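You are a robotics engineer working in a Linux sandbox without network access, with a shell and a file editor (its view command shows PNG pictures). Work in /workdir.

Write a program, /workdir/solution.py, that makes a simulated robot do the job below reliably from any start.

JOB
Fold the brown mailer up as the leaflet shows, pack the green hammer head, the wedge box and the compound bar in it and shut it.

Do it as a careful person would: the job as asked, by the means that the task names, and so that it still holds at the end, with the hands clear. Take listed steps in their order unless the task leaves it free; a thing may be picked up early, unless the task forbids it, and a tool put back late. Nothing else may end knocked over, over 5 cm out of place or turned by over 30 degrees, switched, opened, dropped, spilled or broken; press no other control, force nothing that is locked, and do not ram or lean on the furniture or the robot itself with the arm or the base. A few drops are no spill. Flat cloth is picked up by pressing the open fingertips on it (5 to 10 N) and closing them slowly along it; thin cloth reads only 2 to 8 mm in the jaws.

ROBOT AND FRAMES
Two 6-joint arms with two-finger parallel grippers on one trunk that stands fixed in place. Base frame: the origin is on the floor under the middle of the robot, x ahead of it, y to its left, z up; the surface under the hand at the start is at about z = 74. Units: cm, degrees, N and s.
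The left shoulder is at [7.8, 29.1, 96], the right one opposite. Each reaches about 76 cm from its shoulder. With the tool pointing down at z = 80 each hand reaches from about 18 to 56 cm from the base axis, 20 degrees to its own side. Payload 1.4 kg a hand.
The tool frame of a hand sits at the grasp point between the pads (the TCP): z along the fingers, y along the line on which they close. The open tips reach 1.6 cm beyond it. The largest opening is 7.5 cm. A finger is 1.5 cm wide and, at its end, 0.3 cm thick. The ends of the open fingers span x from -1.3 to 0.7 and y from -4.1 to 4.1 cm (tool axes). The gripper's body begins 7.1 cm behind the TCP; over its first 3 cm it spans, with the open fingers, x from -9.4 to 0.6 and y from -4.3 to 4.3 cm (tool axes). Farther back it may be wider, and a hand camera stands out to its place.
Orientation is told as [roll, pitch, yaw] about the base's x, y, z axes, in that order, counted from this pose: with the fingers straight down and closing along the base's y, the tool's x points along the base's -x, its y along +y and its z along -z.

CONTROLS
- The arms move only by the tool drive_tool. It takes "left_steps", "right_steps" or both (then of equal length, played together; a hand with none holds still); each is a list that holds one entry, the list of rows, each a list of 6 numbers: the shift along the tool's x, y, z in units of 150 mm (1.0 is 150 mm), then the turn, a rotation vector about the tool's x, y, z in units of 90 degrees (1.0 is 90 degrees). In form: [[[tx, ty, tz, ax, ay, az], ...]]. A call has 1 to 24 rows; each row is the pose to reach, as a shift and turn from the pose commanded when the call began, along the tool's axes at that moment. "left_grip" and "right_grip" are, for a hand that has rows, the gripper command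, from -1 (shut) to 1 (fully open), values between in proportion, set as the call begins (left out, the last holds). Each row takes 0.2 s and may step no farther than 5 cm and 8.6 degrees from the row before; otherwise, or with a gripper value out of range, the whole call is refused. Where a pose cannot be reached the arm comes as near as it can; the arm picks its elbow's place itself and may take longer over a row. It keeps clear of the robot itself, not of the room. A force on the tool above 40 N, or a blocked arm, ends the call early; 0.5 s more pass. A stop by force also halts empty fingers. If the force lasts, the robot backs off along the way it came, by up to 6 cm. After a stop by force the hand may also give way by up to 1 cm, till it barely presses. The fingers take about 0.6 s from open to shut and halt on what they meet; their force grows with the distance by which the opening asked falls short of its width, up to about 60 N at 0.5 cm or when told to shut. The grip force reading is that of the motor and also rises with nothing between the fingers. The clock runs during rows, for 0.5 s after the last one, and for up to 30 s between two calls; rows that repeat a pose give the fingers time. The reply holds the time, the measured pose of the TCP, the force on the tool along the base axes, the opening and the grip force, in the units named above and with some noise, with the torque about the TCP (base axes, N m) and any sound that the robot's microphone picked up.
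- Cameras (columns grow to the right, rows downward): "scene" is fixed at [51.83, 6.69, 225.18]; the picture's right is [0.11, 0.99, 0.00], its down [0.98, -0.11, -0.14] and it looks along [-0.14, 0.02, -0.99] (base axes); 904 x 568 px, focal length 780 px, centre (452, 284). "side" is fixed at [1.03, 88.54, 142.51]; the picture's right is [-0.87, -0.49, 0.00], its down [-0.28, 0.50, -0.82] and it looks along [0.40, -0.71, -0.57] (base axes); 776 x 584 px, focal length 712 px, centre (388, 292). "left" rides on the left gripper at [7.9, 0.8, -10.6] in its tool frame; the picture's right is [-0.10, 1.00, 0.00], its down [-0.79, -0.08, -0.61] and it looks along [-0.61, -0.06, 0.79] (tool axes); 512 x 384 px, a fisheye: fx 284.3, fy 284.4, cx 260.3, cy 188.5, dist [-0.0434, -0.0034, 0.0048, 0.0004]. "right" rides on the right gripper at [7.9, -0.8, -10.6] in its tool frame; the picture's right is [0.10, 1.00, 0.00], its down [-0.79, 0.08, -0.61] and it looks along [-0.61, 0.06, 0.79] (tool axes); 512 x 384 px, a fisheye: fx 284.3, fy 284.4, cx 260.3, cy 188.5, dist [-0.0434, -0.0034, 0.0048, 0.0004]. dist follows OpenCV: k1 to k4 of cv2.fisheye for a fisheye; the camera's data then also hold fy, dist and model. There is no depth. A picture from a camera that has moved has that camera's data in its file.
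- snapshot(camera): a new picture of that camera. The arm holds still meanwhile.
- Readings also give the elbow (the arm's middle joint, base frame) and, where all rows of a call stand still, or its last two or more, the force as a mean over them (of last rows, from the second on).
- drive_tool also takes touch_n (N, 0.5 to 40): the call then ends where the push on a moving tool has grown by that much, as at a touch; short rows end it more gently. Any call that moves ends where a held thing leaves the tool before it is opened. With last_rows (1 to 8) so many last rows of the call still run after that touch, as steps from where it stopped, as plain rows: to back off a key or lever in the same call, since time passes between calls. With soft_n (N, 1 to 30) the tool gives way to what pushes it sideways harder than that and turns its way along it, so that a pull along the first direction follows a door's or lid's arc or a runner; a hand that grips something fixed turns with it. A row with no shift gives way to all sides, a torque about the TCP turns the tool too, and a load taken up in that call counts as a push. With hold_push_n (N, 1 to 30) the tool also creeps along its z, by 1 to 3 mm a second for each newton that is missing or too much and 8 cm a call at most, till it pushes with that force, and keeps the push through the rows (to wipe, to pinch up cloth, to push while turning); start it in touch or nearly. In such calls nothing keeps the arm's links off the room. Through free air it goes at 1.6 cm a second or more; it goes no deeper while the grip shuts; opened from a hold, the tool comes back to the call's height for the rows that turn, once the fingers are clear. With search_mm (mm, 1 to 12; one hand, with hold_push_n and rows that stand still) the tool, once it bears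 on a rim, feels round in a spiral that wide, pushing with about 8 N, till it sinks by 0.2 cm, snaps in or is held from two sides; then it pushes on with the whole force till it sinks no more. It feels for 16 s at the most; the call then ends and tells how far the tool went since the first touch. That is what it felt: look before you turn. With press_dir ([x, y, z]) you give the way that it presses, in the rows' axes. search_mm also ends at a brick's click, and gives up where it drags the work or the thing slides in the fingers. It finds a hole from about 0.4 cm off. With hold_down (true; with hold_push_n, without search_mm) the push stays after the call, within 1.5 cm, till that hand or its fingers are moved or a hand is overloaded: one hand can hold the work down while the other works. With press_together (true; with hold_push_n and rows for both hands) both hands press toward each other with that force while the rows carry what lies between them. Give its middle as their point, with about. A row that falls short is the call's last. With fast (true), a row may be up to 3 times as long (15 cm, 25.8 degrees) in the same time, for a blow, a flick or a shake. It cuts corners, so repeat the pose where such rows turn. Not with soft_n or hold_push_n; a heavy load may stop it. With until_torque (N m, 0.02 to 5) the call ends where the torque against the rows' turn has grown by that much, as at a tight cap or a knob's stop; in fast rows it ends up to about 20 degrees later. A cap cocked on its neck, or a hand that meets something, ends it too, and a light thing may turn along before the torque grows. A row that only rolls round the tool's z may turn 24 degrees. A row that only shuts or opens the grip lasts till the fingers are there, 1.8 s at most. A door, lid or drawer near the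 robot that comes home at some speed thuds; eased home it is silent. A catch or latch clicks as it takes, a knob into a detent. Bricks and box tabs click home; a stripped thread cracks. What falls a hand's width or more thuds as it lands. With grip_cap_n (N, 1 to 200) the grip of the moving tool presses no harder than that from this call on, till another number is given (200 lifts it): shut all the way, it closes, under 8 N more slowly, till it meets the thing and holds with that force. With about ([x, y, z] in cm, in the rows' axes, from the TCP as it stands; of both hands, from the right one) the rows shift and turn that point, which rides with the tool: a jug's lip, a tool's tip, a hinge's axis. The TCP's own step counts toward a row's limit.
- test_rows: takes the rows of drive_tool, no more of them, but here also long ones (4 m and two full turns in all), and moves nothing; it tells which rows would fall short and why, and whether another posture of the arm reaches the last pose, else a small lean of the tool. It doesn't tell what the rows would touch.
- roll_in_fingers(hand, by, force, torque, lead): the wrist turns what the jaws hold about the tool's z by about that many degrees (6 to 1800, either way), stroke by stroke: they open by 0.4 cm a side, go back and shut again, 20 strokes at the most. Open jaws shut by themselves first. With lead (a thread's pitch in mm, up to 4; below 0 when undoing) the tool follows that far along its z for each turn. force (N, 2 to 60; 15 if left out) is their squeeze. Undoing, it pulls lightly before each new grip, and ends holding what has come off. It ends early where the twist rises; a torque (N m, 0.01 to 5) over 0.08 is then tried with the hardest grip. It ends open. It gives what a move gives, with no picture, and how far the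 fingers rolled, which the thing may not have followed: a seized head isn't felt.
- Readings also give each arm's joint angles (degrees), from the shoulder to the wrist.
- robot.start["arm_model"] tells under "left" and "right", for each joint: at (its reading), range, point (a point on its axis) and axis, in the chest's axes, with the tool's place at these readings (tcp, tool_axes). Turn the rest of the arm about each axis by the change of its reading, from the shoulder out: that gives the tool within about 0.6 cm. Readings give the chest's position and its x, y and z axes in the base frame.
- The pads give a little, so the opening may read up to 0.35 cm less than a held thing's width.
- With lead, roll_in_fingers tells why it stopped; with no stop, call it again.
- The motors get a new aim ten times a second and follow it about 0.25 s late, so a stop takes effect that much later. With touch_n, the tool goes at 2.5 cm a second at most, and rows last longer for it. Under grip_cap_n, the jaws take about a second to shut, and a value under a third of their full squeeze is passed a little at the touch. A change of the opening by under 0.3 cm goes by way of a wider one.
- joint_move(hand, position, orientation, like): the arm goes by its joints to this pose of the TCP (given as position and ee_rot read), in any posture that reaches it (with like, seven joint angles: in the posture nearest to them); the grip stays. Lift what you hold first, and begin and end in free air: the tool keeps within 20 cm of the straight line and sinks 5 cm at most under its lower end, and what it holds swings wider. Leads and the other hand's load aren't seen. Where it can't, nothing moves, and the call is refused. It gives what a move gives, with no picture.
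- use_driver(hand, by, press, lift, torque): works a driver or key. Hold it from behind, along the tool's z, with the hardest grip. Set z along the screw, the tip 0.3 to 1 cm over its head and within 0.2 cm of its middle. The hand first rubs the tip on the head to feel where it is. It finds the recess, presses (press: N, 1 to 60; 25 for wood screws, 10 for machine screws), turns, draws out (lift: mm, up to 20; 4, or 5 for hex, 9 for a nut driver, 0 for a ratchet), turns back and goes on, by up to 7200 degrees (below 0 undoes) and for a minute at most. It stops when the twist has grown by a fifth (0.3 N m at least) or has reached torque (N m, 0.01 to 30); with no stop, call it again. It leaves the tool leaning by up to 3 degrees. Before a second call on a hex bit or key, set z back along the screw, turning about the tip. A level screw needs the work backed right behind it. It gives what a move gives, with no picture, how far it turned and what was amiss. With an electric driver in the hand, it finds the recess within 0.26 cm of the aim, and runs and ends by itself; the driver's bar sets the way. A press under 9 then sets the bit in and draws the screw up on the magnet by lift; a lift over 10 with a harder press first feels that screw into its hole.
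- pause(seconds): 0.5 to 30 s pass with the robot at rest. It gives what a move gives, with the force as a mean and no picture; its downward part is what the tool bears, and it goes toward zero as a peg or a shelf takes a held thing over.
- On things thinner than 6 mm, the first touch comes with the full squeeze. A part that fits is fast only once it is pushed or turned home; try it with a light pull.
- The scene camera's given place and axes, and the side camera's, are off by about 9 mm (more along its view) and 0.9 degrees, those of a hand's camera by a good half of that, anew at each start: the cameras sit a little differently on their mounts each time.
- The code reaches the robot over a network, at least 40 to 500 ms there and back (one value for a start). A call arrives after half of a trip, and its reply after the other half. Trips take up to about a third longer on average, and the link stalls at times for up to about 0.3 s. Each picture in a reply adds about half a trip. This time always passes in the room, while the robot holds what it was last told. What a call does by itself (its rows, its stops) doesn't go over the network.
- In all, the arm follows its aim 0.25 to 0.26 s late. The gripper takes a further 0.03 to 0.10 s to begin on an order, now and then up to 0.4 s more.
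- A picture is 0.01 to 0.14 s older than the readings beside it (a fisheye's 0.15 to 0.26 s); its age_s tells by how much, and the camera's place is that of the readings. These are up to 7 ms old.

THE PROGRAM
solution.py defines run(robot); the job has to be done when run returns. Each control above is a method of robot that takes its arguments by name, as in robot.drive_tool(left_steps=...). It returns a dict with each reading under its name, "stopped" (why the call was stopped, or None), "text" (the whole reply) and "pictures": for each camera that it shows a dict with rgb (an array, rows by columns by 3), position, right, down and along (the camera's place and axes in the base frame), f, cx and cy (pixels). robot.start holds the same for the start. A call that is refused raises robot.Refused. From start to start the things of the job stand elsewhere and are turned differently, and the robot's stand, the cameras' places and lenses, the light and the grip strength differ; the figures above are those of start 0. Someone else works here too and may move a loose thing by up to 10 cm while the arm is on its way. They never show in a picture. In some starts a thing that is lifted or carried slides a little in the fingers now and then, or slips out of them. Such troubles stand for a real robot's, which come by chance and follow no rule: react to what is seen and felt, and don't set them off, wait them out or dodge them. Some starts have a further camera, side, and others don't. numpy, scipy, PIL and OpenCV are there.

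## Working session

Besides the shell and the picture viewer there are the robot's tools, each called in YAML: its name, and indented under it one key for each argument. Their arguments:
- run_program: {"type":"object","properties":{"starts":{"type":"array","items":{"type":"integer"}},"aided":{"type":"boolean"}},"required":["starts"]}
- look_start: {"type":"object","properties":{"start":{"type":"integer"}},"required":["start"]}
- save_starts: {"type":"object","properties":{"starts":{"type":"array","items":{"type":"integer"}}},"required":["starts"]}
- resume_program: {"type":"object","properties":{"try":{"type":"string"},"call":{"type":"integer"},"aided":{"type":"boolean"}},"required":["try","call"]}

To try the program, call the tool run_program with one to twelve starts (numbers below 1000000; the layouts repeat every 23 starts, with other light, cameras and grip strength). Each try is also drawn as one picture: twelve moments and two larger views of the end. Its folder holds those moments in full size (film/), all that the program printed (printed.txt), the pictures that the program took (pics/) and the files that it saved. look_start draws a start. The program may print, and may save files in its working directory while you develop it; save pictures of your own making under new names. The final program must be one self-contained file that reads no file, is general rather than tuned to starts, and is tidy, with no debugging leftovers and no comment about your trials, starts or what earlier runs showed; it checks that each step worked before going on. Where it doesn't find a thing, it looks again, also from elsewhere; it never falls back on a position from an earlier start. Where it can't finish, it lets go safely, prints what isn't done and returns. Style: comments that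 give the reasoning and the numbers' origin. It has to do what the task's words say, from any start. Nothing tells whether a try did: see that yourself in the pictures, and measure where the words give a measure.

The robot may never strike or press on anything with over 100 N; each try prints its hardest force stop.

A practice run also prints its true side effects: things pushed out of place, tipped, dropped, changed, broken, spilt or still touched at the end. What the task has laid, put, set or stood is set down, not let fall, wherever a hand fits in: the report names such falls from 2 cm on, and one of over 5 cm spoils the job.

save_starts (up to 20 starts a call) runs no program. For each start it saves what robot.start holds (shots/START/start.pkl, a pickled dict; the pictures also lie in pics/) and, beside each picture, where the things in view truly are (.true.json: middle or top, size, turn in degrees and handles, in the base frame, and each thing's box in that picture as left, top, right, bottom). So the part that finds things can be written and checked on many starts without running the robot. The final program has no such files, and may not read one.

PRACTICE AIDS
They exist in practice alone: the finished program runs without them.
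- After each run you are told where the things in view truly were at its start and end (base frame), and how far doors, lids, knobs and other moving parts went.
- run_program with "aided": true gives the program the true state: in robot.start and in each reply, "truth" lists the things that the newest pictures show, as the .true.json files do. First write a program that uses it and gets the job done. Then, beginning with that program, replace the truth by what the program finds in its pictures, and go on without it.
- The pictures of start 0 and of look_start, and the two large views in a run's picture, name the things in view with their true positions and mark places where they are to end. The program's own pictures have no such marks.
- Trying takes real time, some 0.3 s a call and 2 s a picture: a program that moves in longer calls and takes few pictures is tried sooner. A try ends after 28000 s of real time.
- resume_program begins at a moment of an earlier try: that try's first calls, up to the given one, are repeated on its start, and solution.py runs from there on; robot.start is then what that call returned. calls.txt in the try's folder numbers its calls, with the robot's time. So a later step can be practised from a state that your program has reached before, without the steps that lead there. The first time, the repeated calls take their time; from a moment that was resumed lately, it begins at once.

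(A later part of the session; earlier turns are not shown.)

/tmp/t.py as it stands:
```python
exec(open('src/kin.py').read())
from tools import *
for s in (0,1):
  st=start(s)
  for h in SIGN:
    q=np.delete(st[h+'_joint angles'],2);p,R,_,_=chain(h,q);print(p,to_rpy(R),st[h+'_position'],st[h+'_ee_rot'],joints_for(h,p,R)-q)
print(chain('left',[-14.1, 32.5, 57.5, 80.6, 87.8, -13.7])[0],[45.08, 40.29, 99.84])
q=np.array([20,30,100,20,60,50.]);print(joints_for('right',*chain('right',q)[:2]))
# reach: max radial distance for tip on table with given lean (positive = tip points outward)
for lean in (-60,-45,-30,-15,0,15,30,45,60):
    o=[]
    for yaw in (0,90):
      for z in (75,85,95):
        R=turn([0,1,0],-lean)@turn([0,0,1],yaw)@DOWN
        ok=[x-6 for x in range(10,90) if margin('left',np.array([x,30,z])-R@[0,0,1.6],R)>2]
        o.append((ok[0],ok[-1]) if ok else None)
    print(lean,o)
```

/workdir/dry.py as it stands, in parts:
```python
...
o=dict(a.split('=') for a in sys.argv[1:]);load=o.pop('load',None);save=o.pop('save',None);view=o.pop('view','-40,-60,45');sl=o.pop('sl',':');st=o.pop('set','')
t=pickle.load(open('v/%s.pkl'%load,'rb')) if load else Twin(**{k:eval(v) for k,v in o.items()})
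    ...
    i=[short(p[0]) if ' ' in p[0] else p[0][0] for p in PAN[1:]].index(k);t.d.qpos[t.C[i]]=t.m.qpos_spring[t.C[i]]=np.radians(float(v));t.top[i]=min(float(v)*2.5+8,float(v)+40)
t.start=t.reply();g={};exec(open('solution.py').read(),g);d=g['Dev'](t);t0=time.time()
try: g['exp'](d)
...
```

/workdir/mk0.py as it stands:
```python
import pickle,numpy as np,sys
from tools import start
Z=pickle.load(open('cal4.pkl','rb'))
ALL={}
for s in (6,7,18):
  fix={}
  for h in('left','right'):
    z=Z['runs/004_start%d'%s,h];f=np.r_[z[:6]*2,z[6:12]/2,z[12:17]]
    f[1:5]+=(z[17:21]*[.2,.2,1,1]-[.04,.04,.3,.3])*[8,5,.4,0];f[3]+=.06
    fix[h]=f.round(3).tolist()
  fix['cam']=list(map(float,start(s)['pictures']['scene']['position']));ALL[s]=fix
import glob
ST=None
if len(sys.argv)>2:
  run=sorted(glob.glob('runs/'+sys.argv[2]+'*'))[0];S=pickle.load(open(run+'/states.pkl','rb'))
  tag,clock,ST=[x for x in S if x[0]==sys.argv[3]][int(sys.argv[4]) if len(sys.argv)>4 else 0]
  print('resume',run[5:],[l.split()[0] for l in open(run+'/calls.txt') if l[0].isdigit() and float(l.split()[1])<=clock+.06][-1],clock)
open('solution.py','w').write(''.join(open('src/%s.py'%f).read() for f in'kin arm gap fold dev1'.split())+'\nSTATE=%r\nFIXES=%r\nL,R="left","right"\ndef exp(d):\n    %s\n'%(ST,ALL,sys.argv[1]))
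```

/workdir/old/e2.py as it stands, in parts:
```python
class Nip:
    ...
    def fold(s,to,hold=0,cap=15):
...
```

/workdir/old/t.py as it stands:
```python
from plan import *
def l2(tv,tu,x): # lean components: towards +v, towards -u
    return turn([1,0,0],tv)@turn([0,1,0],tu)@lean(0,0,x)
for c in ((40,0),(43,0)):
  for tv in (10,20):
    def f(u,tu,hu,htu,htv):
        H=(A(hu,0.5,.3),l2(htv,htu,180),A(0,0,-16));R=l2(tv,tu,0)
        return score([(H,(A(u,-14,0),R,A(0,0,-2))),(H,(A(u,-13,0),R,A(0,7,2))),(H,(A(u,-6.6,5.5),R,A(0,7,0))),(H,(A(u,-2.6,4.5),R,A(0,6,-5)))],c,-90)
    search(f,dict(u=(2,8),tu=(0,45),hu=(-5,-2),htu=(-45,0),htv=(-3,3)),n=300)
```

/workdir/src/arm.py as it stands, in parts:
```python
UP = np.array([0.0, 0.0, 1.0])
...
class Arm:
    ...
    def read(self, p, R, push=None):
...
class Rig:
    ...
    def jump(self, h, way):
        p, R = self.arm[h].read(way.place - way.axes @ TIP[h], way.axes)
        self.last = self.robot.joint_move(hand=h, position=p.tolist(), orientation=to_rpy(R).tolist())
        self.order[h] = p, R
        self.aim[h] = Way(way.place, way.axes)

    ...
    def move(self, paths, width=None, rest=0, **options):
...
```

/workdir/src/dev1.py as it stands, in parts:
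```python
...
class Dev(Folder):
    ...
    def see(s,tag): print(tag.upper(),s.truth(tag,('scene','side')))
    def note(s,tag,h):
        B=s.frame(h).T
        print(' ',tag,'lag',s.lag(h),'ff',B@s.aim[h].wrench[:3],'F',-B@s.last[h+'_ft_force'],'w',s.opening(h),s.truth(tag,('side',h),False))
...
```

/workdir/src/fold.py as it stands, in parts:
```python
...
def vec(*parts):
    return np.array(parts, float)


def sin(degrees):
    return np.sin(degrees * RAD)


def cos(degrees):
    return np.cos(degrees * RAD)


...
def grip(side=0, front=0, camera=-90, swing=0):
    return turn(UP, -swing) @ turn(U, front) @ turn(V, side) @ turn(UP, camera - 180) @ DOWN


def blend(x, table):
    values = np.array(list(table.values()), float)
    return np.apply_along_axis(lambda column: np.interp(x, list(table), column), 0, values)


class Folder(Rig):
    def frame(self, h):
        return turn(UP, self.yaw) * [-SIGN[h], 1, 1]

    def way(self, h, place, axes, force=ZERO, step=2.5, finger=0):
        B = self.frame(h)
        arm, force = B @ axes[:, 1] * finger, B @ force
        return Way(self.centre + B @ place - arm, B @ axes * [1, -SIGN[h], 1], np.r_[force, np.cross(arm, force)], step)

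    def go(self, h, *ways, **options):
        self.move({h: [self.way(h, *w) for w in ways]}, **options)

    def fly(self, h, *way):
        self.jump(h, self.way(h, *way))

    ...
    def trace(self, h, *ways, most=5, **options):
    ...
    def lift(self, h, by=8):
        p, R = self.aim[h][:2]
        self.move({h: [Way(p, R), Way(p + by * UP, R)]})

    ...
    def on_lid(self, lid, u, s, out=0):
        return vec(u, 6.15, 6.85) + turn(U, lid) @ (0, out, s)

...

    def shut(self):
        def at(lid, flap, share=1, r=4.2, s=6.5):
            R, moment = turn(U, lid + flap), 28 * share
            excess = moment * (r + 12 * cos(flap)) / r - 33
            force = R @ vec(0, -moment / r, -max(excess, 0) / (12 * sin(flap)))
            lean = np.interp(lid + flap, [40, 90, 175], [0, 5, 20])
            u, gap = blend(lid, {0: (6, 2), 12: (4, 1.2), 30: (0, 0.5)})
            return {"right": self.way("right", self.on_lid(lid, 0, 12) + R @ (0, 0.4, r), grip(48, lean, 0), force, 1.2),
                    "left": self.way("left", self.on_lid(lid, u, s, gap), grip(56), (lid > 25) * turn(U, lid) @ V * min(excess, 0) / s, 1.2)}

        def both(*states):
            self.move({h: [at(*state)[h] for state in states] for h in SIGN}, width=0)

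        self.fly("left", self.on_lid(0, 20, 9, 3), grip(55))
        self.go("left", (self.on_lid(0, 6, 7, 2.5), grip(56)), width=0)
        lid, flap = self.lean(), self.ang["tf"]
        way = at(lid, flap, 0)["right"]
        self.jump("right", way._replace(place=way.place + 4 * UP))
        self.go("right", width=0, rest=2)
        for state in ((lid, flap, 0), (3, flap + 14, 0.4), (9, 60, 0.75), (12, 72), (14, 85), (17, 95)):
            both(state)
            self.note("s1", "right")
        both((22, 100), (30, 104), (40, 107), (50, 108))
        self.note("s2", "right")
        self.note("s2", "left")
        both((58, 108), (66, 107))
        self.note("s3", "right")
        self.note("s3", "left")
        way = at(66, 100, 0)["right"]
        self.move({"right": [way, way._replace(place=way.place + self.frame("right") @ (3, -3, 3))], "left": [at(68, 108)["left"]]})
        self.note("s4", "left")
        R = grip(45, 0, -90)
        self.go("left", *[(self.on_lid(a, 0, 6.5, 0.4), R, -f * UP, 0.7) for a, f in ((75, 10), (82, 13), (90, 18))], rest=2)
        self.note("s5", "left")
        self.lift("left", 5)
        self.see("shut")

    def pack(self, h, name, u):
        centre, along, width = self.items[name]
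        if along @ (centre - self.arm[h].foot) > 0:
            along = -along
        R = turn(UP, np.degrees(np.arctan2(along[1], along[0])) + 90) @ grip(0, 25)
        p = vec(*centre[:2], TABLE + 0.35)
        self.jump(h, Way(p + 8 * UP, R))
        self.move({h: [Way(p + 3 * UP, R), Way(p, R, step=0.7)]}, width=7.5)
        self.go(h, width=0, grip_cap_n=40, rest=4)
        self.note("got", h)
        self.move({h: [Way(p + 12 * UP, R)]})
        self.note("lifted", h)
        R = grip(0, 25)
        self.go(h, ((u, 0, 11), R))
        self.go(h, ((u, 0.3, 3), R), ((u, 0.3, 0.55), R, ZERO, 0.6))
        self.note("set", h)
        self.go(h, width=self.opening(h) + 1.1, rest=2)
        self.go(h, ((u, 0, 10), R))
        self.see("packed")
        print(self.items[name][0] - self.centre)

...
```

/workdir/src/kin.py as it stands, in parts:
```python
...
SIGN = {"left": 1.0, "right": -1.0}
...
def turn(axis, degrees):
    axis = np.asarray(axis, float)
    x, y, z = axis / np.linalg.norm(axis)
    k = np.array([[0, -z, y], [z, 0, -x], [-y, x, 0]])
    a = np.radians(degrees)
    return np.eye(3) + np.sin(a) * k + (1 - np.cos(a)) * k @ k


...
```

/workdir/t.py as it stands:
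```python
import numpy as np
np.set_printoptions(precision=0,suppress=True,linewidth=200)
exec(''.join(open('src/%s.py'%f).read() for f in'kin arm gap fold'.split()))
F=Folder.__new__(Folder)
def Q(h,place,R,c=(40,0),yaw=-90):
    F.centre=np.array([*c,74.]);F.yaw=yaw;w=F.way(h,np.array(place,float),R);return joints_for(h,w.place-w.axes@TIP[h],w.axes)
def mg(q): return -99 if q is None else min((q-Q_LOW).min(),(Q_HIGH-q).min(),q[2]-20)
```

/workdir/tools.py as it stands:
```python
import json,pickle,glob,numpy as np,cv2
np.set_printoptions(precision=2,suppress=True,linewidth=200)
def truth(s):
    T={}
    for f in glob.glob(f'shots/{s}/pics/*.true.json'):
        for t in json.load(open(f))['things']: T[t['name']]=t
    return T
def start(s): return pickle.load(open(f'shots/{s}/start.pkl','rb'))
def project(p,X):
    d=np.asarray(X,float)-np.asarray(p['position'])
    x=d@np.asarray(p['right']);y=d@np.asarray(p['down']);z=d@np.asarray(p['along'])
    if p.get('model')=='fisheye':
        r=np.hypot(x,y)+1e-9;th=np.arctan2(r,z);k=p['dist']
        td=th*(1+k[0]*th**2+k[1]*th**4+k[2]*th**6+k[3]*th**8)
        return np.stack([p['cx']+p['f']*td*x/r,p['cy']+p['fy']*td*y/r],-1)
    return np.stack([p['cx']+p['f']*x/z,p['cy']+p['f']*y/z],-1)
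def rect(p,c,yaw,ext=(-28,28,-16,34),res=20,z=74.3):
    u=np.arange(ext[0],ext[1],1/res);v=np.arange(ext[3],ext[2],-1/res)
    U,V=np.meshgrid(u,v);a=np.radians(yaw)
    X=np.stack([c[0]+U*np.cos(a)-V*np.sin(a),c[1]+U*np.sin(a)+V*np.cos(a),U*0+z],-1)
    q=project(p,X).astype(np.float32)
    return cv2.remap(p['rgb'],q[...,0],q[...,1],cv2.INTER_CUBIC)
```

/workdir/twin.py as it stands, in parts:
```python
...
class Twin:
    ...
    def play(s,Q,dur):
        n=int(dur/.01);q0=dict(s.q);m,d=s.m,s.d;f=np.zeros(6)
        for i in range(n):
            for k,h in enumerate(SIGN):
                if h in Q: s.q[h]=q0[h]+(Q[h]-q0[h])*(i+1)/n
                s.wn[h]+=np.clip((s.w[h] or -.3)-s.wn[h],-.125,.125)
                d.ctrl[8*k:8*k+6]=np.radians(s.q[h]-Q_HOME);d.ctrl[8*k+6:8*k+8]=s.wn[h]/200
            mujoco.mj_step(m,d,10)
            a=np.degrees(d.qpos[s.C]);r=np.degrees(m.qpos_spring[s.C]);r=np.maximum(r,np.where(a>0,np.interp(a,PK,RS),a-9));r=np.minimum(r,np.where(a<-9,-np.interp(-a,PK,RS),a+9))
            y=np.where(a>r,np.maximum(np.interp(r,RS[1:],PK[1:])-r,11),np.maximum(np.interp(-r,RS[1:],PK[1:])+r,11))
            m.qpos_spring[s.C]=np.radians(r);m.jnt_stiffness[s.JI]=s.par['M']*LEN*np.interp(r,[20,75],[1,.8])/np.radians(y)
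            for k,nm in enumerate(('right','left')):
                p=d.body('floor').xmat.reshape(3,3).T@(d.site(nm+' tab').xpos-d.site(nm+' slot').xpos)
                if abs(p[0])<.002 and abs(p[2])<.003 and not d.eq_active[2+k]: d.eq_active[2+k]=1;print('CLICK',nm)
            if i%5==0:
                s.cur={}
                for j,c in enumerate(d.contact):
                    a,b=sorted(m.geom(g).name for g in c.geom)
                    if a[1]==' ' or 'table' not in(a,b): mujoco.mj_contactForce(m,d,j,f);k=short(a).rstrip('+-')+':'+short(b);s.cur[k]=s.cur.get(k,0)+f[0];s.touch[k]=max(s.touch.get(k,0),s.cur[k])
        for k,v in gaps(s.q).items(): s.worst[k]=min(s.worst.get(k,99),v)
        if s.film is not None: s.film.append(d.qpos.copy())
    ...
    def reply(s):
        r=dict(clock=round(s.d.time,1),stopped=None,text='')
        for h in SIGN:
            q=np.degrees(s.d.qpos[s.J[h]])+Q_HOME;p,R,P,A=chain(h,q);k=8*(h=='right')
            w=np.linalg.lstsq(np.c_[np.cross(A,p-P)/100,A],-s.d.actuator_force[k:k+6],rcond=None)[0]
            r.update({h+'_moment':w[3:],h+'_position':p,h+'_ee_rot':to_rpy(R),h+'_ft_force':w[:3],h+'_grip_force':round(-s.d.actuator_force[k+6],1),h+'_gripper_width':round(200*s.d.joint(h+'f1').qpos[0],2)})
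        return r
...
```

```bash
cd /workdir; cat > /tmp/a.py <<'E'
exec(open('t.py').read())
F.ang={}
for c,yaw in [((39,0),-90),((43,0),-90),((46,3),-90),((39,0),-110),((42,5),-110),((42,10),-120),((39,0),-75),((45,12),-125)]:
  out=[]
  for side in (40,55,66,75,85):
   for cam in (0,180):
    ok=[]
    for a in range(0,181,6):
      q=Q('right',F.on_lid(-3,5,12)+turn(U,a)@(3*UP),grip(side,a,cam),c,yaw)
      ok.append(mg(q)>3)
    r=''.join('#' if o else '.' for o in ok)
    if cam==0: out.append('%d:%s'%(side,r))
  print(c,yaw,' '.join(out))
E
python3 /tmp/a.py
```

```text
(39, 0) -90 40:##############................. 55:##############................. 66:##############................. 75:##############................. 85:###############................
(43, 0) -90 40:###############................ 55:###############................ 66:###############................ 75:###############................ 85:################...............
(46, 3) -90 40:.##############................ 55:###############................ 66:################............... 75:################............... 85:##################.............
(39, 0) -110 40:###############................ 55:##############................. 66:#############.................. 75:#############.................. 85:############...................
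(42, 5) -110 40:###############................ 55:###############................ 66:##############................. 75:##############................. 85:#############..................
(42, 10) -120 40:################............... 55:################............... 66:###############................ 75:###############................ 85:##############.................
(39, 0) -75 40:###############................ 55:###############................ 66:###############................ 75:################............... 85:...............................
(45, 12) -125 40:#################.............. 55:#################.............. 66:################............... 75:################............... 85:################...............
```

```bash
cd /workdir; python3 - <<'E'
s=open('twin.py').read()
s=s.replace("m.jnt_stiffness[s.JI]=s.par['M']*LEN*np.interp(r,[20,75],[1,.8])/np.radians(y)","m.jnt_stiffness[s.JI]=s.par['M']*LEN*.93")
open('twin.py','w').write(s)
s=open('dry.py').read()
s=s.replace("t.start=t.reply();","""if load and 'muf' in o:
    for i in range(t.m.ngeom):
        if t.m.geom(i).name[1]==' ': t.m.geom_friction[i,0]=float(o['muf']);t.m.geom_priority[i]=1
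if load and 'M' in o: t.par['M']=float(o['M'])
t.start=t.reply();""")
open('dry.py','w').write(s)
s=open('src/fold.py').read()
a=s.index("    def shut(self):");b=s.index("    def pack(")
s=s[:a]+'''    def shut(self):
        lid0, flap0 = self.lean(), self.ang["tf"]

        def at(lid, flap, r=4.6, s=6.5):
            R, moment = turn(U, lid + flap), 17.5 * spring(flap, flap0)
            excess = moment * (r + 12 * cos(flap)) / r - 18.4 * spring(lid, lid0)
            force = R @ vec(0, -moment / r, -max(excess, 0) / (12 * sin(flap)))
            lean = np.interp(lid + flap, [40, 90, 175], [0, 5, 20])
            u, gap = blend(flap, {40: (6, 3), 75: (1, 1.5), 95: (0, 0.5)})
            return {"right": self.way("right", self.on_lid(lid, 0, 12) + R @ (0, 0.4, r), grip(48, lean, 0), force, 1.2),
                    "left": self.way("left", self.on_lid(lid, u, s, gap), grip(56), turn(U, lid) @ V * min(excess, 0) / s, 1.2)}

        def both(*states):
            self.move({h: [at(*state)[h] for state in states] for h in SIGN}, width=0)

        self.fly("left", self.on_lid(0, 20, 9, 3), grip(55))
        self.go("left", (self.on_lid(0, 6, 7, 2.5), grip(56)), width=0)
        way = at(lid0, flap0)["right"]
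        self.jump("right", way._replace(place=way.place + 4 * UP))
        self.go("right", width=0, rest=2)
        for state in ((lid0, flap0), (14, flap0 + 6), (27, flap0 + 14), (35, flap0 + 24), (38, flap0 / 2 + 56), (40, 90)):
            both(state)
            self.note("s1 %d %d" % state, "right")
        both((44, 100), (50, 108))
        self.note("s2", "right")
        self.note("s2", "left")
        both((58, 108), (66, 107))
        self.note("s3", "right")
        self.note("s3", "left")
        way = at(66, 100)["right"]._replace(wrench=np.zeros(6))
        self.move({"right": [way, way._replace(place=way.place + self.frame("right") @ (3, -3, 3))], "left": [at(68, 108)["left"]]})
        self.note("s4", "left")
        R = grip(45, 0, -90)
        self.go("left", *[(self.on_lid(a, 0, 6.5, 0.4), R, -f * UP, 0.7) for a, f in ((75, 10), (82, 13), (90, 18))], rest=2)
        self.note("s5", "left")
        self.lift("left", 5)
        self.see("shut")

'''+s[b:]
s=s.replace('''class Folder(Rig):''','''def spring(angle, rest):
    return 0.032 * min(angle - rest, np.interp(angle, [0, 15, 33, 72, 104, 152], [9, 13, 23, 39, 50, 66]))


class Folder(Rig):''')
open('src/fold.py','w').write(s)
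E
python3 mk0.py "d.see('');d.shut()"; for m in .35 .8; do python3 dry.py load=ready muf=$m set=tf:38 | cut -c1-200; done; python3 mk0.py "d.see('');d.shut()" 042 ready
```

```text
 t235 (40.8 -0.1 -90 0) bw=86 fw=85 lbe=89 lfe=89 liw=87 llw=95 low=89 lwt=89 rbe=89 rfe=89 riw=96 rlw=98 row=89 rwt=80 tf=38
         | 
  s1 -6 38 lag [0.1 0.  0. ] ff [0. 0. 0.] F [ 0.8 -2.7 -1.1] w -0.09 t242 (40.8 -0.1 -90 0) bw=86 fw=85 lbe=89 lfe=89 liw=87 llw=95 low=89 lwt=89 rbe=89 rfe=89 riw=96 rlw=97 row=89 rwt=80 tf=38
        lfe:lwt=1/0 | 
  s1 14 44 lag [-0.1 -0.1  0.1] ff [ 0.  -0.2 -0.8] F [ 0.2 -2.6 -1.2] w -0.09 t244 (40.8 -0.1 -90 1) l=20 tf=41
        R f0:tf=1/1 | 
  s1 27 52 lag [-0.1 -0.2  0.2] ff [ 0.   0.6 -1.9] F [ 0.4 -2.2 -1.7] w -0.09 t245 (40.8 -0.1 -90 0) bw=87 l=34 tf=46
        R f0:tf=1/1 | 
  s1 35 62 lag [-0.2 -0.6  0.2] ff [ 0.   1.8 -2.7] F [ 0.5 -1.7 -2. ] w -0.09 t246 (40.8 -0.1 -90 0) l=44
        R f0:tf=2/2 | 
  s1 38 75 lag [-0.3 -1.2 -0.1] ff [ 0.   3.3 -3.5] F [ 0.5 -0.9 -2.6] w -0.09 t247 (40.8 -0.1 -90 0) l=52
        R f0:tf=3/2 | 
  s1 40 90 lag [-0.3 -1.5 -0.6] ff [ 0.   4.2 -3.7] F [-0.3  0.8 -3.9] w -0.09 t248 (40.8 -0.1 -90 0) l=59 tf=43
        R f0:tf=3/3 | 
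  s2 lag [-0.5 -3.6 -1.9] ff [ 0.   5.8 -2.3] F [-0.4 -1.1 -2.6] w -0.09 t249 (41 -0.1 -90 0) bw=91 l=56 tf=40
        L f0:lid=3/1 R f0:lid=2/1 R f0:tf=3/0 bw:lwt=1/1 lfe:lwt=3/3 | hand=1.3
  s2 lag [-0.2  0.5  0.6] ff [ 0.  -1.2 -1.4] F [-0.3 -2.7 -0.3] w -0.09 t249 (41 -0.1 -90 0) 
         | 
  s3 lag [ 0.  -4.4 -3.1] ff [ 0.   6.2 -0.8] F [-0.6 -1.  -2.7] w -0.09 t250 (41 -0.1 -90 0) l=69
        L f0:lid=3/1 R f0:lid=2/1 bw:lwt=1/1 lfe:lwt=3/2 | !!hand=0.1
  s3 lag [-0.2  0.1  0.4] ff [ 0.  -0.9 -2.1] F [-0.5 -2.  -1.5] w -0.09 t250 (41 -0.1 -90 0) 
         | 
  s4 lag [-0.2  0.4  0.5] ff [ 0.  -0.9 -2.3] F [-0.5  0.  -1.6] w -0.09 t252 (40.1 0.1 -90 0) 
        L f0:lid=3/2 R f0:lid=3/0 R f0:tf=1/0 bw:lwt=1/1 lfe:lwt=2/2 | hand=2.0
  s5 lag [-0.6  0.2 -0. ] ff [  0.   0. -18.] F [ -2.4  -0.4 -19.7] w -0.1 t255 (40.1 0 -90 0) l=87 tf=17
        L f0:lid=19/19 bw:lwt=1/1 fw:tf=7/7 lfe:lwt=2/1 | 
SHUT t256 (40.1 0 -90 0) l=71 tf=29
        L f0:lid=19/0 R f0:tf=1/1 bw:lwt=1/1 fw:tf=7/0 lfe:lwt=2/2 | 
real 5 s
 t235 (40.8 -0.1 -90 0) bw=86 fw=85 lbe=89 lfe=89 liw=87 llw=95 low=89 lwt=89 rbe=89 rfe=89 riw=96 rlw=98 row=89 rwt=80 tf=38
         | 
  s1 -6 38 lag [0.1 0.  0. ] ff [0. 0. 0.] F [ 0.8 -2.7 -1.1] w -0.09 t242 (40.8 -0.1 -90 0) bw=86 fw=85 lbe=89 lfe=89 liw=87 llw=95 low=89 lwt=89 rbe=89 rfe=89 riw=96 rlw=97 row=89 rwt=80 tf=38
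        lfe:lwt=1/0 | 
  s1 14 44 lag [-0.1 -0.1  0.1] ff [ 0.  -0.2 -0.8] F [ 0.2 -2.6 -1.2] w -0.09 t244 (40.8 -0.1 -90 1) l=20 tf=41
        R f0:tf=1/1 | 
  s1 27 52 lag [-0.1 -0.2  0.2] ff [ 0.   0.6 -1.9] F [ 0.5 -2.1 -1.8] w -0.09 t245 (40.8 -0.1 -90 0) l=34 tf=46
        R f0:tf=1/1 | 
  s1 35 62 lag [-0.1 -0.3  0.1] ff [ 0.   1.8 -2.7] F [ 0.5 -0.9 -2.5] w -0.09 t246 (40.8 -0.1 -90 0) l=42 tf=56
        R f0:tf=3/2 | 
  s1 38 75 lag [-0.4 -1.   0. ] ff [ 0.   3.3 -3.5] F [ 0.4 -0.2 -2.6] w -0.09 t247 (42.5 -0.3 -89 0) bw=87 l=50 tf=54
        R f0:tf=3/2 | 
  s1 40 90 lag [-0.5 -1.1  0. ] ff [ 0.   4.2 -3.7] F [-0.1  0.9 -2.8] w -0.09 t248 (43.7 -0.5 -89 0) l=56
        L f0:lid=1/0 R f0:tf=3/2 | 
  s2 lag [-0.5 -2.3 -0.9] ff [ 0.   5.8 -2.3] F [-0.4  0.9 -2.1] w -0.09 t249 (45 -0.4 -88 0) bw=91 l=66 tf=43
        L f0:lid=2/1 R f0:tf=3/1 | hand=1.3
  s2 lag [-0.2  0.1  0.4] ff [ 0.  -1.2 -1.4] F [-0.3 -3.2 -0.7] w -0.09 t249 (45 -0.4 -88 0) 
         | 
  s3 lag [-0.2 -3.3 -2.1] ff [ 0.   6.2 -0.8] F [-0.9  0.5 -2.3] w -0.09 t250 (45.2 -0.3 -88 0) l=77 tf=41
        L f0:lid=2/1 R f0:tf=2/2 bw:lwt=1/0 | !!hand=0.1
  s3 lag [-0.3  0.1  0.6] ff [ 0.  -0.9 -2.1] F [-0.6 -1.9 -1.3] w -0.09 t250 (45.2 -0.3 -88 0) 
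         | 
  s4 lag [-0.3  0.1  0.4] ff [ 0.  -0.9 -2.3] F [-0.7 -2.2 -2. ] w -0.09 t252 (45.2 -0.3 -88 0) 
        L f0:lid=2/2 R f0:tf=2/0 bw:lwt=1/1 | hand=2.0
  s5 lag [-0.6  0.   0.1] ff [  0.   0. -18.] F [ -2.   -0.  -19.3] w -0.1 t255 (44.9 -0 -89 0) l=89 tf=-11
        L f0:lid=19/18 bw:lwt=1/1 fw:tf=13/12 | 
SHUT t256 (44.6 -0.5 -88 3) l=60 tf=-2
        L f0:lid=18/0 bw:lwt=1/1 fw:tf=12/0 | 
real 5 s
resume 042_start18 471 565.7
```

```bash
cd /workdir; python3 - <<'E'
s=open('dry.py').read()
s=s.replace("t.start=t.reply();","""if load and 'kg' in o: t.m.body_mass[t.m.body('floor').id]=float(o['kg'])
if load and 'mut' in o: t.m.geom_friction[0,0]=float(o['mut']);t.m.geom_priority[0]=1
t.start=t.reply();""",1)
open('dry.py','w').write(s)
s=open('src/fold.py').read()
a=s.index("    def shut(self):");b=s.index("    def pack(")
s=s[:a]+'''    def shut(self, h="right"):
        lid0, flap0 = self.lean(), self.ang["tf"]

        def at(lid, flap, width=7.2, r=4.5):
            R, moment = turn(U, lid + flap), 17.5 * spring(flap, flap0)
            excess = moment * (r + 12 * cos(flap)) / r - 18.4 * spring(lid, lid0)
            alone = R @ vec(0, -moment / r, -excess / (12 * sin(flap)))
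            share, lean = blend(flap, {88: (1, 0), 102: (0, 1)})
            axes = grip(20, lean * (lid + flap / 2 - 92), 0)
            force = share * alone - (1 - share) * 2 * turn(U, lid + 10) @ V
            return self.on_lid(lid, 0, 12) + R @ (0, 0.3, r) + width / 2 * axes[:, 1] * np.sign(axes[1, 1]), axes, force, 1.2

        def press(lid, lean, width, force, s=7.5):
            axes = grip(20, lean, 0)
            return self.on_lid(lid, 0, s, 0.3), axes, -force * turn(U, lid) @ V, 0.8, width / 2 * np.sign(axes[1, 1])

        place, axes = at(lid0, flap0)[:2]
        self.fly(h, place + (0, 1, 4), axes)
        self.go(h, width=7.2, rest=2)
        for state in ((lid0, flap0), (14, flap0 + 6), (27, flap0 + 14), (35, flap0 + 24), (38, flap0 / 2 + 56), (42, 88)):
            self.go(h, at(*state))
            self.note("s1 %d %d" % state, h)
        self.go(h, at(45, 98, 6.3), width=6.3)
        self.note("s2", h)
        self.go(h, at(48, 108, 5.6), width=5.6)
        self.note("s2", h)
        self.trace(h, at(57, 108, 5.6), at(66, 108, 5.6), most=3)
        self.note("s3", h)
        self.go(h, press(69, 20, 7.5, 4), width=7.5)
        self.note("s4", h)
        self.go(h, press(75, 10, 7.5, 8), press(82, 0, 7.5, 12), press(90, 0, 7.5, 16), rest=2)
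        self.note("s5", h)
        self.lift(h, 5)
        self.see("shut")

'''+s[b:]
open('src/fold.py','w').write(s)
E
python3 mk0.py "d.see('');d.shut()"; for m in .5 .8; do python3 dry.py load=ready muf=$m kg=.35 set=tf:38 view=0,-70,10| cut -c1-170|tail -n +5; done
```

```text
         | 
real 0 s
         | 
real 0 s
```

```bash
cd /workdir; python3 dry.py load=ready muf=.5 kg=.35 set=tf:38 view=0,-70,10| cut -c1-170; cat > /tmp/a.py <<'E'
exec(open('t.py').read())
for side in (10,20,30,40,48):
  for fr in (0,10):
    print(side,fr,[Q('right',(0,v,z),grip(side,fr,0),(39,0),-90) for v,z in ((7,26),(7,23),(1,21),(-4,12))])
E
python3 /tmp/a.py
```

```text
 t235 (40.8 -0.1 -90 0) bw=86 fw=85 lbe=89 lfe=89 liw=87 llw=95 low=89 lwt=89 rbe=89 rfe=89 riw=96 rlw=98 row=89 rwt=80 tf=38
         | 
FAIL ValueError('out of reach right [ 50.9  -0.7 102.2]') [('shut', 677), ('fly', 292), ('jump', 172), ('read', 124)]
FAIL t235 (40.8 -0.1 -90 0) bw=86 fw=85 lbe=89 lfe=89 liw=87 llw=95 low=89 lwt=89 rbe=89 rfe=89 riw=96 rlw=98 row=89 rwt=80 tf=38
         | 
real 0 s
10 0 [None, None, array([ 42.,  45.,  43.,  84.,  83., -47.]), array([ 47.,  35.,  82.,  56.,  83., -43.])]
10 10 [None, None, array([ 45.,  34.,  63.,  68.,  90., -46.]), array([ 50.,  28.,  93.,  44.,  91., -41.])]
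20 0 [None, None, array([ 39.,  35.,  61.,  71.,  75., -49.]), array([ 44.,  28.,  93.,  45.,  76., -44.])]
20 10 [array([ 37.,  45.,  34.,  81.,  80., -53.]), array([ 37.,  40.,  49.,  70.,  80., -53.]), array([ 42.,  26.,  76.,  57.,  82., -48.]), array([ 47.,  22., 104.,  33.,  84., -43.])]
30 0 [None, array([ 32.,  45.,  42.,  76.,  65., -55.]), array([ 36.,  28.,  74.,  59.,  66., -50.]), array([ 40.,  22., 103.,  34.,  68., -46.])]
30 10 [array([ 34.,  34.,  55.,  66.,  71., -55.]), array([ 34.,  32.,  64.,  58.,  71., -55.]), array([ 39.,  20.,  87.,  46.,  73., -50.]), array([ 44.,  17., 113.,  22.,  75., -45.])]
40 0 [array([ 28.,  39.,  49.,  71.,  56., -55.]), array([ 28.,  37.,  60.,  62.,  56., -55.]), array([ 32.,  22.,  86.,  48.,  57., -50.]), array([ 37.,  19., 113.,  22.,  59., -46.])]
40 10 [array([ 30.,  28.,  68.,  54.,  61., -55.]), array([ 30.,  27.,  76.,  47.,  61., -55.]), array([ 35.,  15.,  97.,  35.,  63., -51.]), array([ 40.,  13., 122.,  11.,  66., -46.])]
48 0 [array([ 26.,  33.,  62.,  59.,  48., -54.]), array([ 26.,  32.,  70.,  52.,  48., -54.]), array([ 30.,  19.,  94.,  38.,  50., -50.]), array([ 34.,  17., 119.,  12.,  52., -45.])]
48 10 [array([ 27.,  24.,  77.,  45.,  53., -55.]), array([ 27.,  24.,  84.,  38.,  53., -55.]), array([ 32.,  13., 104.,  27.,  55., -51.]), array([ 36.,  12., 128.,   1.,  58., -47.])]
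```

```bash
cd /workdir; sed -i 's/axes = grip(20, lean \* (lid + flap \/ 2 - 92), 0)/axes = grip(np.interp(lid + flap, [50, 140], [45, 22]), lean * (lid + flap \/ 2 - 92), 0)/' src/fold.py; python3 mk0.py "d.see('');d.shut()"; for m in .5 .8; do python3 dry.py load=ready muf=$m kg=.35 set=tf:38 view=0,70,10| cut -c1-170|tail -n +5; done
```

```text
         | 
real 0 s
         | 
real 0 s
```

```bash
cd /workdir; sed -i 's/self.fly(h, place + (0, 1, 4), axes)/self.fly(h, place + (2, -1, 3.5), axes)/; s/\[50, 140\], \[45, 22\]/[50, 140], [50, 22]/' src/fold.py; python3 mk0.py "d.see('');d.shut()"; for m in .5 .8; do python3 dry.py load=ready muf=$m kg=.35 set=tf:38 view=0,70,10| cut -c1-170|tail -n +3; done
```

```text
  s1 -6 38 lag [-0.1 -0.  -0.1] ff [0. 0. 0.] F [-0.2 -1.7 -0.9] w 7.2 t239 (40.8 -0.1 -90 0) bw=86 fw=85 lbe=89 lfe=89 liw=87 llw=95 low=89 lwt=89 rbe=89 rfe=89 riw=96 r
        lfe:lwt=1/1 | 
  s1 14 44 lag [-0.1 -0.1  0.2] ff [ 0.  -0.2 -0.8] F [ 0.3 -3.2 -1.3] w 7.2 t240 (40.8 -0.1 -90 0) l=22 tf=40
        R f0:tf=1/1 lfe:lwt=1/0 | 
  s1 27 52 lag [-0.1 -0.1  0.3] ff [ 0.   0.6 -1.9] F [ 0.6 -2.4 -2. ] w 7.2 t242 (40.8 -0.1 -90 0) bw=87 l=34 tf=46
        R f0:tf=1/1 | 
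  s1 35 62 lag [-0.1 -0.3 -0. ] ff [ 0.   1.9 -2.8] F [-0.1  0.2 -3.1] w 7.2 t243 (40.8 -0.1 -90 0) l=42 tf=53
        R f0:tf=2/2 | 
  s1 38 75 lag [-0.2 -0.2  0.2] ff [ 0.   3.4 -3.6] F [-1.4  4.  -2.4] w 7.21 t244 (40.8 -0.1 -90 0) l=50 tf=57
        R f0:tf=4/4 | 
  s1 42 88 lag [-0.2 -0.2  0.2] ff [ 0.   4.3 -3.6] F [-1.4  5.  -2.4] w 7.21 t244 (41.4 -0.1 -89 0) l=58 tf=60
        R f0:tf=5/4 | 
  s2 lag [-0.2  0.6  0.2] ff [ 0.   0.5 -2.2] F [-0.1  0.3 -2.5] w 6.31 t245 (41.6 -0.1 -89 0) l=64 tf=52
        R f0:tf=5/2 | 
  s2 lag [-0.2  1.5  0.7] ff [ 0.  -1.1 -1.7] F [ 1.1 -0.9 -2. ] w 5.6 t246 (41.6 -0.1 -89 0) l=70 tf=50
        R f0:tf=3/2 | 
  s3 lag [-0.2  1.   0.8] ff [ 0.2  1.  -1.4] F [ 1.2  0.9 -1.3] w 5.61 t248 (41.8 -0.1 -89 0) bw=89 l=84 tf=52
        R f0:tf=3/3 | 
  s4 lag [-0.7  1.3  1.1] ff [ 0.  -1.4 -3.7] F [-1.3  1.3 -2. ] w 7.5 t249 (41.8 -0.1 -89 0) bw=91 l=80 tf=41
        R f0:lid=3/2 R f0:tf=2/0 bw:lwt=1/1 | 
  s5 lag [-0.8  1.2 -0.2] ff [  0.  -0. -16.] F [  0.    1.  -19.4] w 7.49 t251 (41.8 -0.1 -89 0) l=89 tf=-3
        R f0:lid=19/18 R f0:tf=1/0 bw:lwt=2/1 fw:tf=14/13 | 
SHUT t252 (41.8 -0.1 -89 0) l=67 tf=12
        R f0:lid=18/0 R f0:tf=1/1 bw:lwt=1/1 fw:tf=13/0 | 
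real 3 s
  s1 -6 38 lag [-0.1 -0.  -0.1] ff [0. 0. 0.] F [-0.2 -1.7 -0.9] w 7.2 t239 (40.8 -0.1 -90 0) bw=86 fw=85 lbe=89 lfe=89 liw=87 llw=95 low=89 lwt=89 rbe=89 rfe=89 riw=96 r
        lfe:lwt=1/1 | 
  s1 14 44 lag [-0.1 -0.1  0.2] ff [ 0.  -0.2 -0.8] F [ 0.4 -3.2 -1.2] w 7.2 t240 (40.8 -0.1 -90 0) l=22 tf=40
        R f0:tf=1/0 lfe:lwt=1/0 | 
  s1 27 52 lag [-0.1 -0.1  0.3] ff [ 0.   0.6 -1.9] F [ 0.7 -2.4 -1.9] w 7.2 t242 (40.8 -0.1 -90 0) bw=87 l=34 tf=46
        R f0:tf=1/1 | 
  s1 35 62 lag [-0.1 -0.3 -0. ] ff [ 0.   1.9 -2.8] F [-0.1  0.2 -3.1] w 7.2 t243 (40.8 -0.1 -90 0) l=42 tf=53
        R f0:tf=2/2 | 
  s1 38 75 lag [-0.1  0.   0.2] ff [ 0.   3.4 -3.6] F [-1.3  4.4 -2.4] w 7.21 t244 (40.8 -0.1 -90 0) l=46 tf=65
        R f0:tf=4/4 | 
  s1 42 88 lag [-0.2 -0.2  0.3] ff [ 0.   4.3 -3.6] F [-1.3  4.9 -2.2] w 7.21 t244 (41.7 -0.2 -89 0) l=54 tf=68
        R f0:tf=5/4 | 
  s2 lag [-0.2  0.7  0.2] ff [ 0.   0.5 -2.2] F [-0.2  0.7 -2.6] w 6.31 t245 (41.9 -0.2 -89 0) l=62 tf=57
        R f0:lid=2/2 R f0:tf=5/2 | 
  s2 lag [-0.2  1.5  0.7] ff [ 0.  -1.1 -1.7] F [ 1.2 -0.9 -1.9] w 5.6 t246 (41.9 -0.2 -89 0) l=69 tf=52
        R f0:lid=2/0 R f0:tf=5/2 | 
  s3 lag [-0.2  1.   0.8] ff [ 0.2  0.9 -1.4] F [ 1.3  0.9 -1.2] w 5.61 t248 (42.1 -0.2 -89 0) l=83 tf=55
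        R f0:tf=3/3 | 
  s4 lag [-0.6  1.2  1. ] ff [ 0.  -1.4 -3.7] F [-1.1  1.1 -1.9] w 7.5 t249 (42.1 -0.2 -89 0) bw=91 l=79 tf=41
        R f0:lid=2/2 R f0:tf=2/0 bw:lwt=2/1 lfe:lwt=1/1 | 
  s5 lag [-0.7  1.  -0.2] ff [  0.  -0. -16.] F [  0.2   0.7 -18.9] w 7.49 t251 (42.1 -0.2 -89 0) l=89 tf=-2
        R f0:lid=18/18 R f0:tf=1/1 bw:lwt=1/1 fw:tf=13/12 lfe:lwt=1/1 | 
SHUT t252 (42.1 -0.2 -89 0) l=67 tf=13
        R f0:lid=18/0 R f0:tf=1/1 bw:lwt=1/1 fw:tf=12/0 lfe:lwt=1/1 | 
real 3 s
```

```bash
cd /workdir; python3 - <<'E'
s=open('src/fold.py').read()
a=s.index("    def shut(self");b=s.index("    def pack(")
s=s[:a]+'''    def shut(self, h="right"):
        lid0, flap0 = self.lean(), self.ang["tf"]

        def at(lid, flap, width=7.2, share=1):
            r = np.interp(flap, [flap0, 90], [5.3, 4.6])
            R, moment = turn(U, lid + flap), 17.5 * spring(flap, flap0)
            excess = moment * (r + 12 * cos(flap)) / r - 18.4 * spring(lid, lid0)
            alone = R @ vec(0, -moment / r, -excess / (12 * sin(flap)))
            axes = grip(np.interp(lid + flap, [50, 150], [50, 22]), max(0, lid + flap / 2 - 92), 0)
            force = share * alone - (1 - share) * 2 * turn(U, lid + 10) @ V
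            return self.on_lid(lid, 0, 12) + R @ (0, 0.55, r) + width / 2 * axes[:, 1] * np.sign(axes[1, 1]), axes, force, 1.2

        def press(lid, lean, width, force, s=7.5):
            axes = grip(20, lean, 0)
            return self.on_lid(lid, 0, s, 0.3), axes, -force * turn(U, lid) @ V, 0.8, width / 2 * np.sign(axes[1, 1])

        place, axes = at(lid0, flap0)[:2]
        self.fly(h, place + (2, -1, 3.5), axes)
        self.go(h, width=7.2, rest=2)
        for state in ((lid0, flap0), (lid0 / 2 + 8, flap0 + 1), (16, flap0 + 5), (24, flap0 + 12), (28, flap0 + 22), (30, flap0 / 2 + 55), (30, 88)):
            self.go(h, at(*state))
            self.note("s1 %d %d" % state, h)
        self.go(h, at(30, 98, 6.2, 0.8), width=6.2)
        self.note("s2", h)
        self.go(h, at(32, 108, 5.5, 0.3), width=5.5)
        self.note("s2", h)
        self.go(h, at(45, 108, 5.5, 0))
        self.note("s2", h)
        self.trace(h, at(57, 108, 5.5, 0), at(66, 108, 5.5, 0), most=3)
        self.note("s3", h)
        self.go(h, press(69, 20, 7.5, 4), width=7.5)
        self.note("s4", h)
        self.go(h, press(75, 10, 7.5, 8), press(82, 0, 7.5, 12), press(90, 0, 7.5, 16), rest=2)
        self.note("s5", h)
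        self.lift(h, 5)
        self.see("shut")

'''+s[b:]
open('src/fold.py','w').write(s)
E
python3 mk0.py "d.see('');d.shut()"; for m in .7; do python3 dry.py load=ready muf=$m kg=.35 set=tf:38 view=0,70,10| cut -c1-150|tail -n +5; done
```

```text
  s1 4 39 lag [ 0.1  0.  -0.3] ff [ 0.  -0.5  0.4] F [ 0.2 -3.3 -1.5] w 7.2 t240 (40.8 -0.1 -90 0) l=10
        lfe:lwt=1/0 | 
  s1 16 43 lag [ 0.1  0.1 -0. ] ff [ 0.  -0.3 -0.4] F [ 0.4 -2.9 -1.5] w 7.2 t241 (40.8 -0.1 -90 0) l=21 tf=43
        R f0:tf=1/1 | 
  s1 24 50 lag [0.1 0.1 0.1] ff [ 0.   0.3 -1.4] F [ 0.7 -2.2 -2. ] w 7.2 t242 (40.8 -0.1 -90 0) l=29 tf=49
        R f0:tf=1/1 | 
  s1 28 60 lag [ 0.  -0.  -0.1] ff [ 0.   1.4 -2.5] F [ 0.   0.3 -2.8] w 7.2 t243 (40.8 -0.1 -90 0) l=33 tf=57
        R f0:tf=2/2 | 
  s1 30 74 lag [0.  0.1 0.2] ff [ 0.   2.8 -3.6] F [-0.9  3.9 -2.3] w 7.21 t244 (40.8 -0.1 -90 0) l=35 tf=71
        R f0:tf=3/3 | 
  s1 30 88 lag [0.  0.1 0.3] ff [ 0.   3.6 -4.2] F [-0.7  4.3 -2.6] w 7.21 t244 (40.8 -0.1 -90 0) tf=85
        R f0:tf=4/4 | 
  s2 lag [ 0.1  0.2 -0.1] ff [ 0.   2.8 -3.7] F [-1.7  4.9 -3.5] w 6.22 t245 (40.8 -0.1 -90 0) tf=89
        R f0:lid=3/2 R f0:tf=5/5 | 
  s2 lag [ 0.   1.2 -0.2] ff [ 0.   0.3 -2.3] F [-1.9  4.2 -3. ] w 5.52 t246 (40.8 -0.1 -90 0) l=47 tf=78
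        R f0:lid=4/2 R f0:tf=6/4 | 
  s2 lag [-0.   1.7  0.4] ff [ 0.  -1.1 -1.6] F [ 1.2 -0.3 -2.9] w 5.51 t247 (40.8 -0.1 -90 0) l=65 tf=61
        R f0:lid=3/1 R f0:tf=4/2 | 
  s3 lag [-0.   1.   0.3] ff [ 0.3  1.1 -1.6] F [ 0.4  2.7 -4.3] w 5.51 t248 (41.1 -0.1 -90 0) l=82 tf=66
        R f0:lid=2/0 R f0:tf=9/6 fw:tf=7/3 | 
  s4 lag [-0.5  1.3  1. ] ff [ 0.  -1.4 -3.7] F [-1.1  1.5 -2.2] w 7.5 t249 (41.1 -0.1 -90 0) bw=91 l=78 tf=50
        R f0:lid=2/2 R f0:tf=5/0 bw:lwt=1/1 fw:tf=3/0 lfe:lwt=3/3 | 
  s5 lag [-0.6  1.  -0.2] ff [  0.  -0. -16.] F [ -0.1   1.3 -18.5] w 7.49 t252 (41.1 -0.1 -90 0) l=89 tf=-2
        R f0:lid=19/18 bw:lwt=1/1 fw:tf=11/10 lfe:lwt=3/2 | 
SHUT t253 (41.1 -0.1 -90 0) l=67 tf=12
        R f0:lid=18/0 R f0:tf=1/1 bw:lwt=1/1 fw:tf=10/0 lfe:lwt=2/2 | 
real 4 s
```

```bash
cd /workdir; python3 - <<'E'
s=open('src/fold.py').read()
a=s.index("    def shut(self");b=s.index("    def pack(")
s=s[:a]+'''    def shut(self):
        h, lid0, flap0 = "right", self.lean(), self.ang["tf"]

        def at(lid, flap, width=6.4):
            r = np.interp(flap, [flap0, 90], [5.3, 4.6])
            R, moment = turn(U, lid + flap), 17.5 * spring(flap, flap0)
            excess = moment * (r + 12 * cos(flap)) / r - 18.4 * spring(lid, lid0)
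            force = R @ vec(0, -moment / r, -excess / (12 * sin(flap)))
            axes = grip(np.interp(lid + flap, [50, 150], [50, 22]), max(0, lid + flap - 154), 0)
            return self.on_lid(lid, 0, 12) + R @ (0, 0.5, r), axes, force, 1.2, -width / 2 * np.sign(axes[1, 1])

        def backstop(force=0, out=0):
            return vec(1 + 4 * out, 6.85 + out, 5.3 + out), grip(56), -0.8 * max(force, 0) * V

        def both(*states):
            self.move({h: [self.way(h, *at(*x)) for x in states], "left": [self.way("left", *backstop(at(*x)[2][1])) for x in states]})

        def press(lid, lean, force, s=6.5):
            axes = grip(20, lean, 0)
            return self.on_lid(lid, 0, s, 0.3), axes, -force * UP, 0.8, 3.75 * np.sign(axes[1, 1])

        self.fly("left", *backstop(out=4))
        self.go("left", backstop(out=1.5), backstop(), width=0)
        place, *rest = at(lid0, flap0)
        self.fly(h, place + (2, -1, 3.5), *rest)
        self.go(h, width=6.4, rest=2)
        both((lid0, flap0), (lid0 / 2 + 8, flap0 + 1), (16, flap0 + 5), (24, flap0 + 12), (28, flap0 + 22))
        self.note("s1", h)
        both((30, flap0 / 2 + 55), (30, 88))
        self.note("s1", h)
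        both((33, 99), (40, 107), (50, 109))
        self.note("s2", h)
        both((58, 109), (66, 109))
        self.note("s3", h)
        self.move({h: [self.way(h, *press(68, 16, 5))], "left": [self.way("left", *backstop())]}, right_grip=1)
        self.note("s4", h)
        self.go(h, press(75, 5, 8), press(82, 0, 12), press(90, 0, 16), rest=2)
        self.note("s5", h)
        self.lift(h, 5)
        self.go("left", backstop(out=4))
        self.see("shut")

'''+s[b:]
open('src/fold.py','w').write(s)
E
python3 mk0.py "d.see('');d.shut()"; for m in .7; do python3 dry.py load=ready muf=$m kg=.35 set=tf:38 view=0,70,10| cut -c1-150|tail -n +3; done;python3 mk0.py "d.see('');d.shut();d.park(L);d.park(R);d.robot.pause(seconds=5);d.see('end')" 042 ready
```

```text
  s1 lag [ 0.2 -0.2 -0.3] ff [ 0.   1.4 -2.5] F [ 0.2  0.4 -3.1] w 6.4 t245 (40.4 -2.6 -94 0) bw=88 fw=85 l=30 lbe=90 lfe=89 liw=87 llw=94 low=89 lwt=
        L f0:lid=3/0 L f2:lid=2/2 L f3:lid=3/0 L plate:lid=9/0 R f0:tf=2/2 lfe:lwt=1/0 | 
  s1 lag [ 0.1 -0.1  0. ] ff [ 0.   3.6 -4.2] F [-0.9  4.7 -3.1] w 6.41 t246 (40.4 -2.6 -94 0) l=32 tf=87
        L f2:lid=3/3 R f0:tf=5/5 | 
  s2 lag [ 0.2 -0.4 -0. ] ff [ 0.   5.5 -3.3] F [ 1.4  2.7 -3.4] w 6.42 t247 (40.4 -2.6 -94 0) l=50 tf=112
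        L f1:bw=5/5 L f1:lid=3/0 L f2:lid=4/0 R f0:tf=6/6 | 
  s3 lag [ 0.3 -0.3 -0.1] ff [ 0.   6.1 -2.1] F [ 1.5  3.7 -1.7] w 6.42 t248 (40.4 -2.6 -94 0) bw=90 l=66
        L f1:bw=5/5 R f0:tf=7/6 rlw:tf=1/0 | 
  s4 lag [-0.1 -0.3  0.3] ff [ 0.  0. -5.] F [-0.3 -0.5 -2.2] w 7.5 t249 (40.4 -2.6 -94 0) tf=100
        L f1:bw=4/0 R f0:lid=5/3 R f0:tf=5/0 fw:tf=3/3 lfe:lwt=2/2 | 
  s5 lag [-0.1 -0.3  0.2] ff [  0.   0. -16.] F [  1.9  -2.4 -14.7] w 7.5 t251 (40.4 -2.6 -94 0) l=91 tf=88
        R f0:lid=15/15 bw:lwt=1/1 floor:tf=6/6 fw:tf=5/2 lfe:lwt=3/2 | 
SHUT t254 (40.4 -2.5 -94 0) 
        R f0:lid=14/0 bw:lwt=1/1 floor:tf=6/0 fw:tf=3/2 lfe:lwt=2/2 | 
real 5 s
resume 042_start18 471 565.7
```

```bash
cd /workdir; python3 - <<'E'
s=open('src/fold.py').read()
s=s.replace('''        self.fly("left", *backstop(out=4))
        self.go("left", backstop(out=1.5), backstop(), width=0)
''','''        self.fly("left", (22, 0, 14), grip(45))
        self.go("left", backstop(out=4), backstop(out=1), width=0)
''')
open('src/fold.py','w').write(s)
E
python3 mk0.py "d.see('');d.shut()"; for m in .7; do python3 dry.py load=ready muf=$m kg=.35 set=tf:38 view=0,70,10| cut -c1-150|tail -n +3; done;python3 mk0.py "d.see('');d.shut();d.park(L);d.park(R);d.robot.pause(seconds=5);d.see('end')" 042 ready
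```

```text
  s1 lag [ 0.2 -0.2 -0.3] ff [ 0.   1.4 -2.5] F [ 0.2  0.4 -3.1] w 6.4 t245 (40.6 -1.9 -93 0) bw=89 fw=85 l=30 lbe=90 lfe=89 liw=87 llw=95 low=89 lwt=
        L f0:lid=4/0 L f2:lid=2/2 L f3:lid=2/0 L plate:lid=4/0 R f0:tf=2/2 lfe:lwt=1/0 | 
  s1 lag [ 0.1 -0.1  0. ] ff [ 0.   3.6 -4.2] F [-0.9  4.7 -3.1] w 6.41 t246 (40.6 -1.9 -93 0) l=32 tf=86
        L f2:lid=4/4 R f0:tf=5/5 | 
  s2 lag [ 0.2 -0.4 -0. ] ff [ 0.   5.5 -3.3] F [ 1.4  2.7 -3.3] w 6.42 t248 (40.6 -1.9 -93 0) l=50 tf=111
        L f1:bw=3/3 L f2:lid=5/2 R f0:tf=6/6 | 
  s3 lag [ 0.2 -0.3 -0.1] ff [ 0.   6.1 -2.1] F [ 1.4  3.7 -1.7] w 6.42 t249 (40.6 -1.9 -93 0) bw=91 l=65
        L f1:bw=5/5 L f2:lid=2/0 R f0:tf=7/6 rlw:tf=2/0 | 
  s4 lag [-0.2 -0.4  0.3] ff [ 0.  0. -5.] F [-0.4 -0.7 -2.1] w 7.5 t250 (40.6 -1.9 -93 0) tf=100
        L f1:bw=4/0 R f0:lid=7/3 R f0:tf=5/0 bw:lwt=1/0 fw:tf=4/3 lfe:lwt=3/2 | 
  s5 lag [-0.2 -0.5  0.3] ff [  0.   0. -16.] F [  1.7  -2.6 -14.6] w 7.5 t252 (40.6 -1.9 -93 0) l=91 tf=88
        R f0:lid=15/15 bw:lwt=1/1 floor:tf=6/6 fw:tf=5/3 lfe:lwt=3/2 | 
SHUT t255 (40.6 -1.9 -93 0) 
        R f0:lid=14/0 bw:lwt=1/1 floor:tf=6/0 fw:tf=4/2 lfe:lwt=2/2 | 
real 5 s
resume 042_start18 471 565.7
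```

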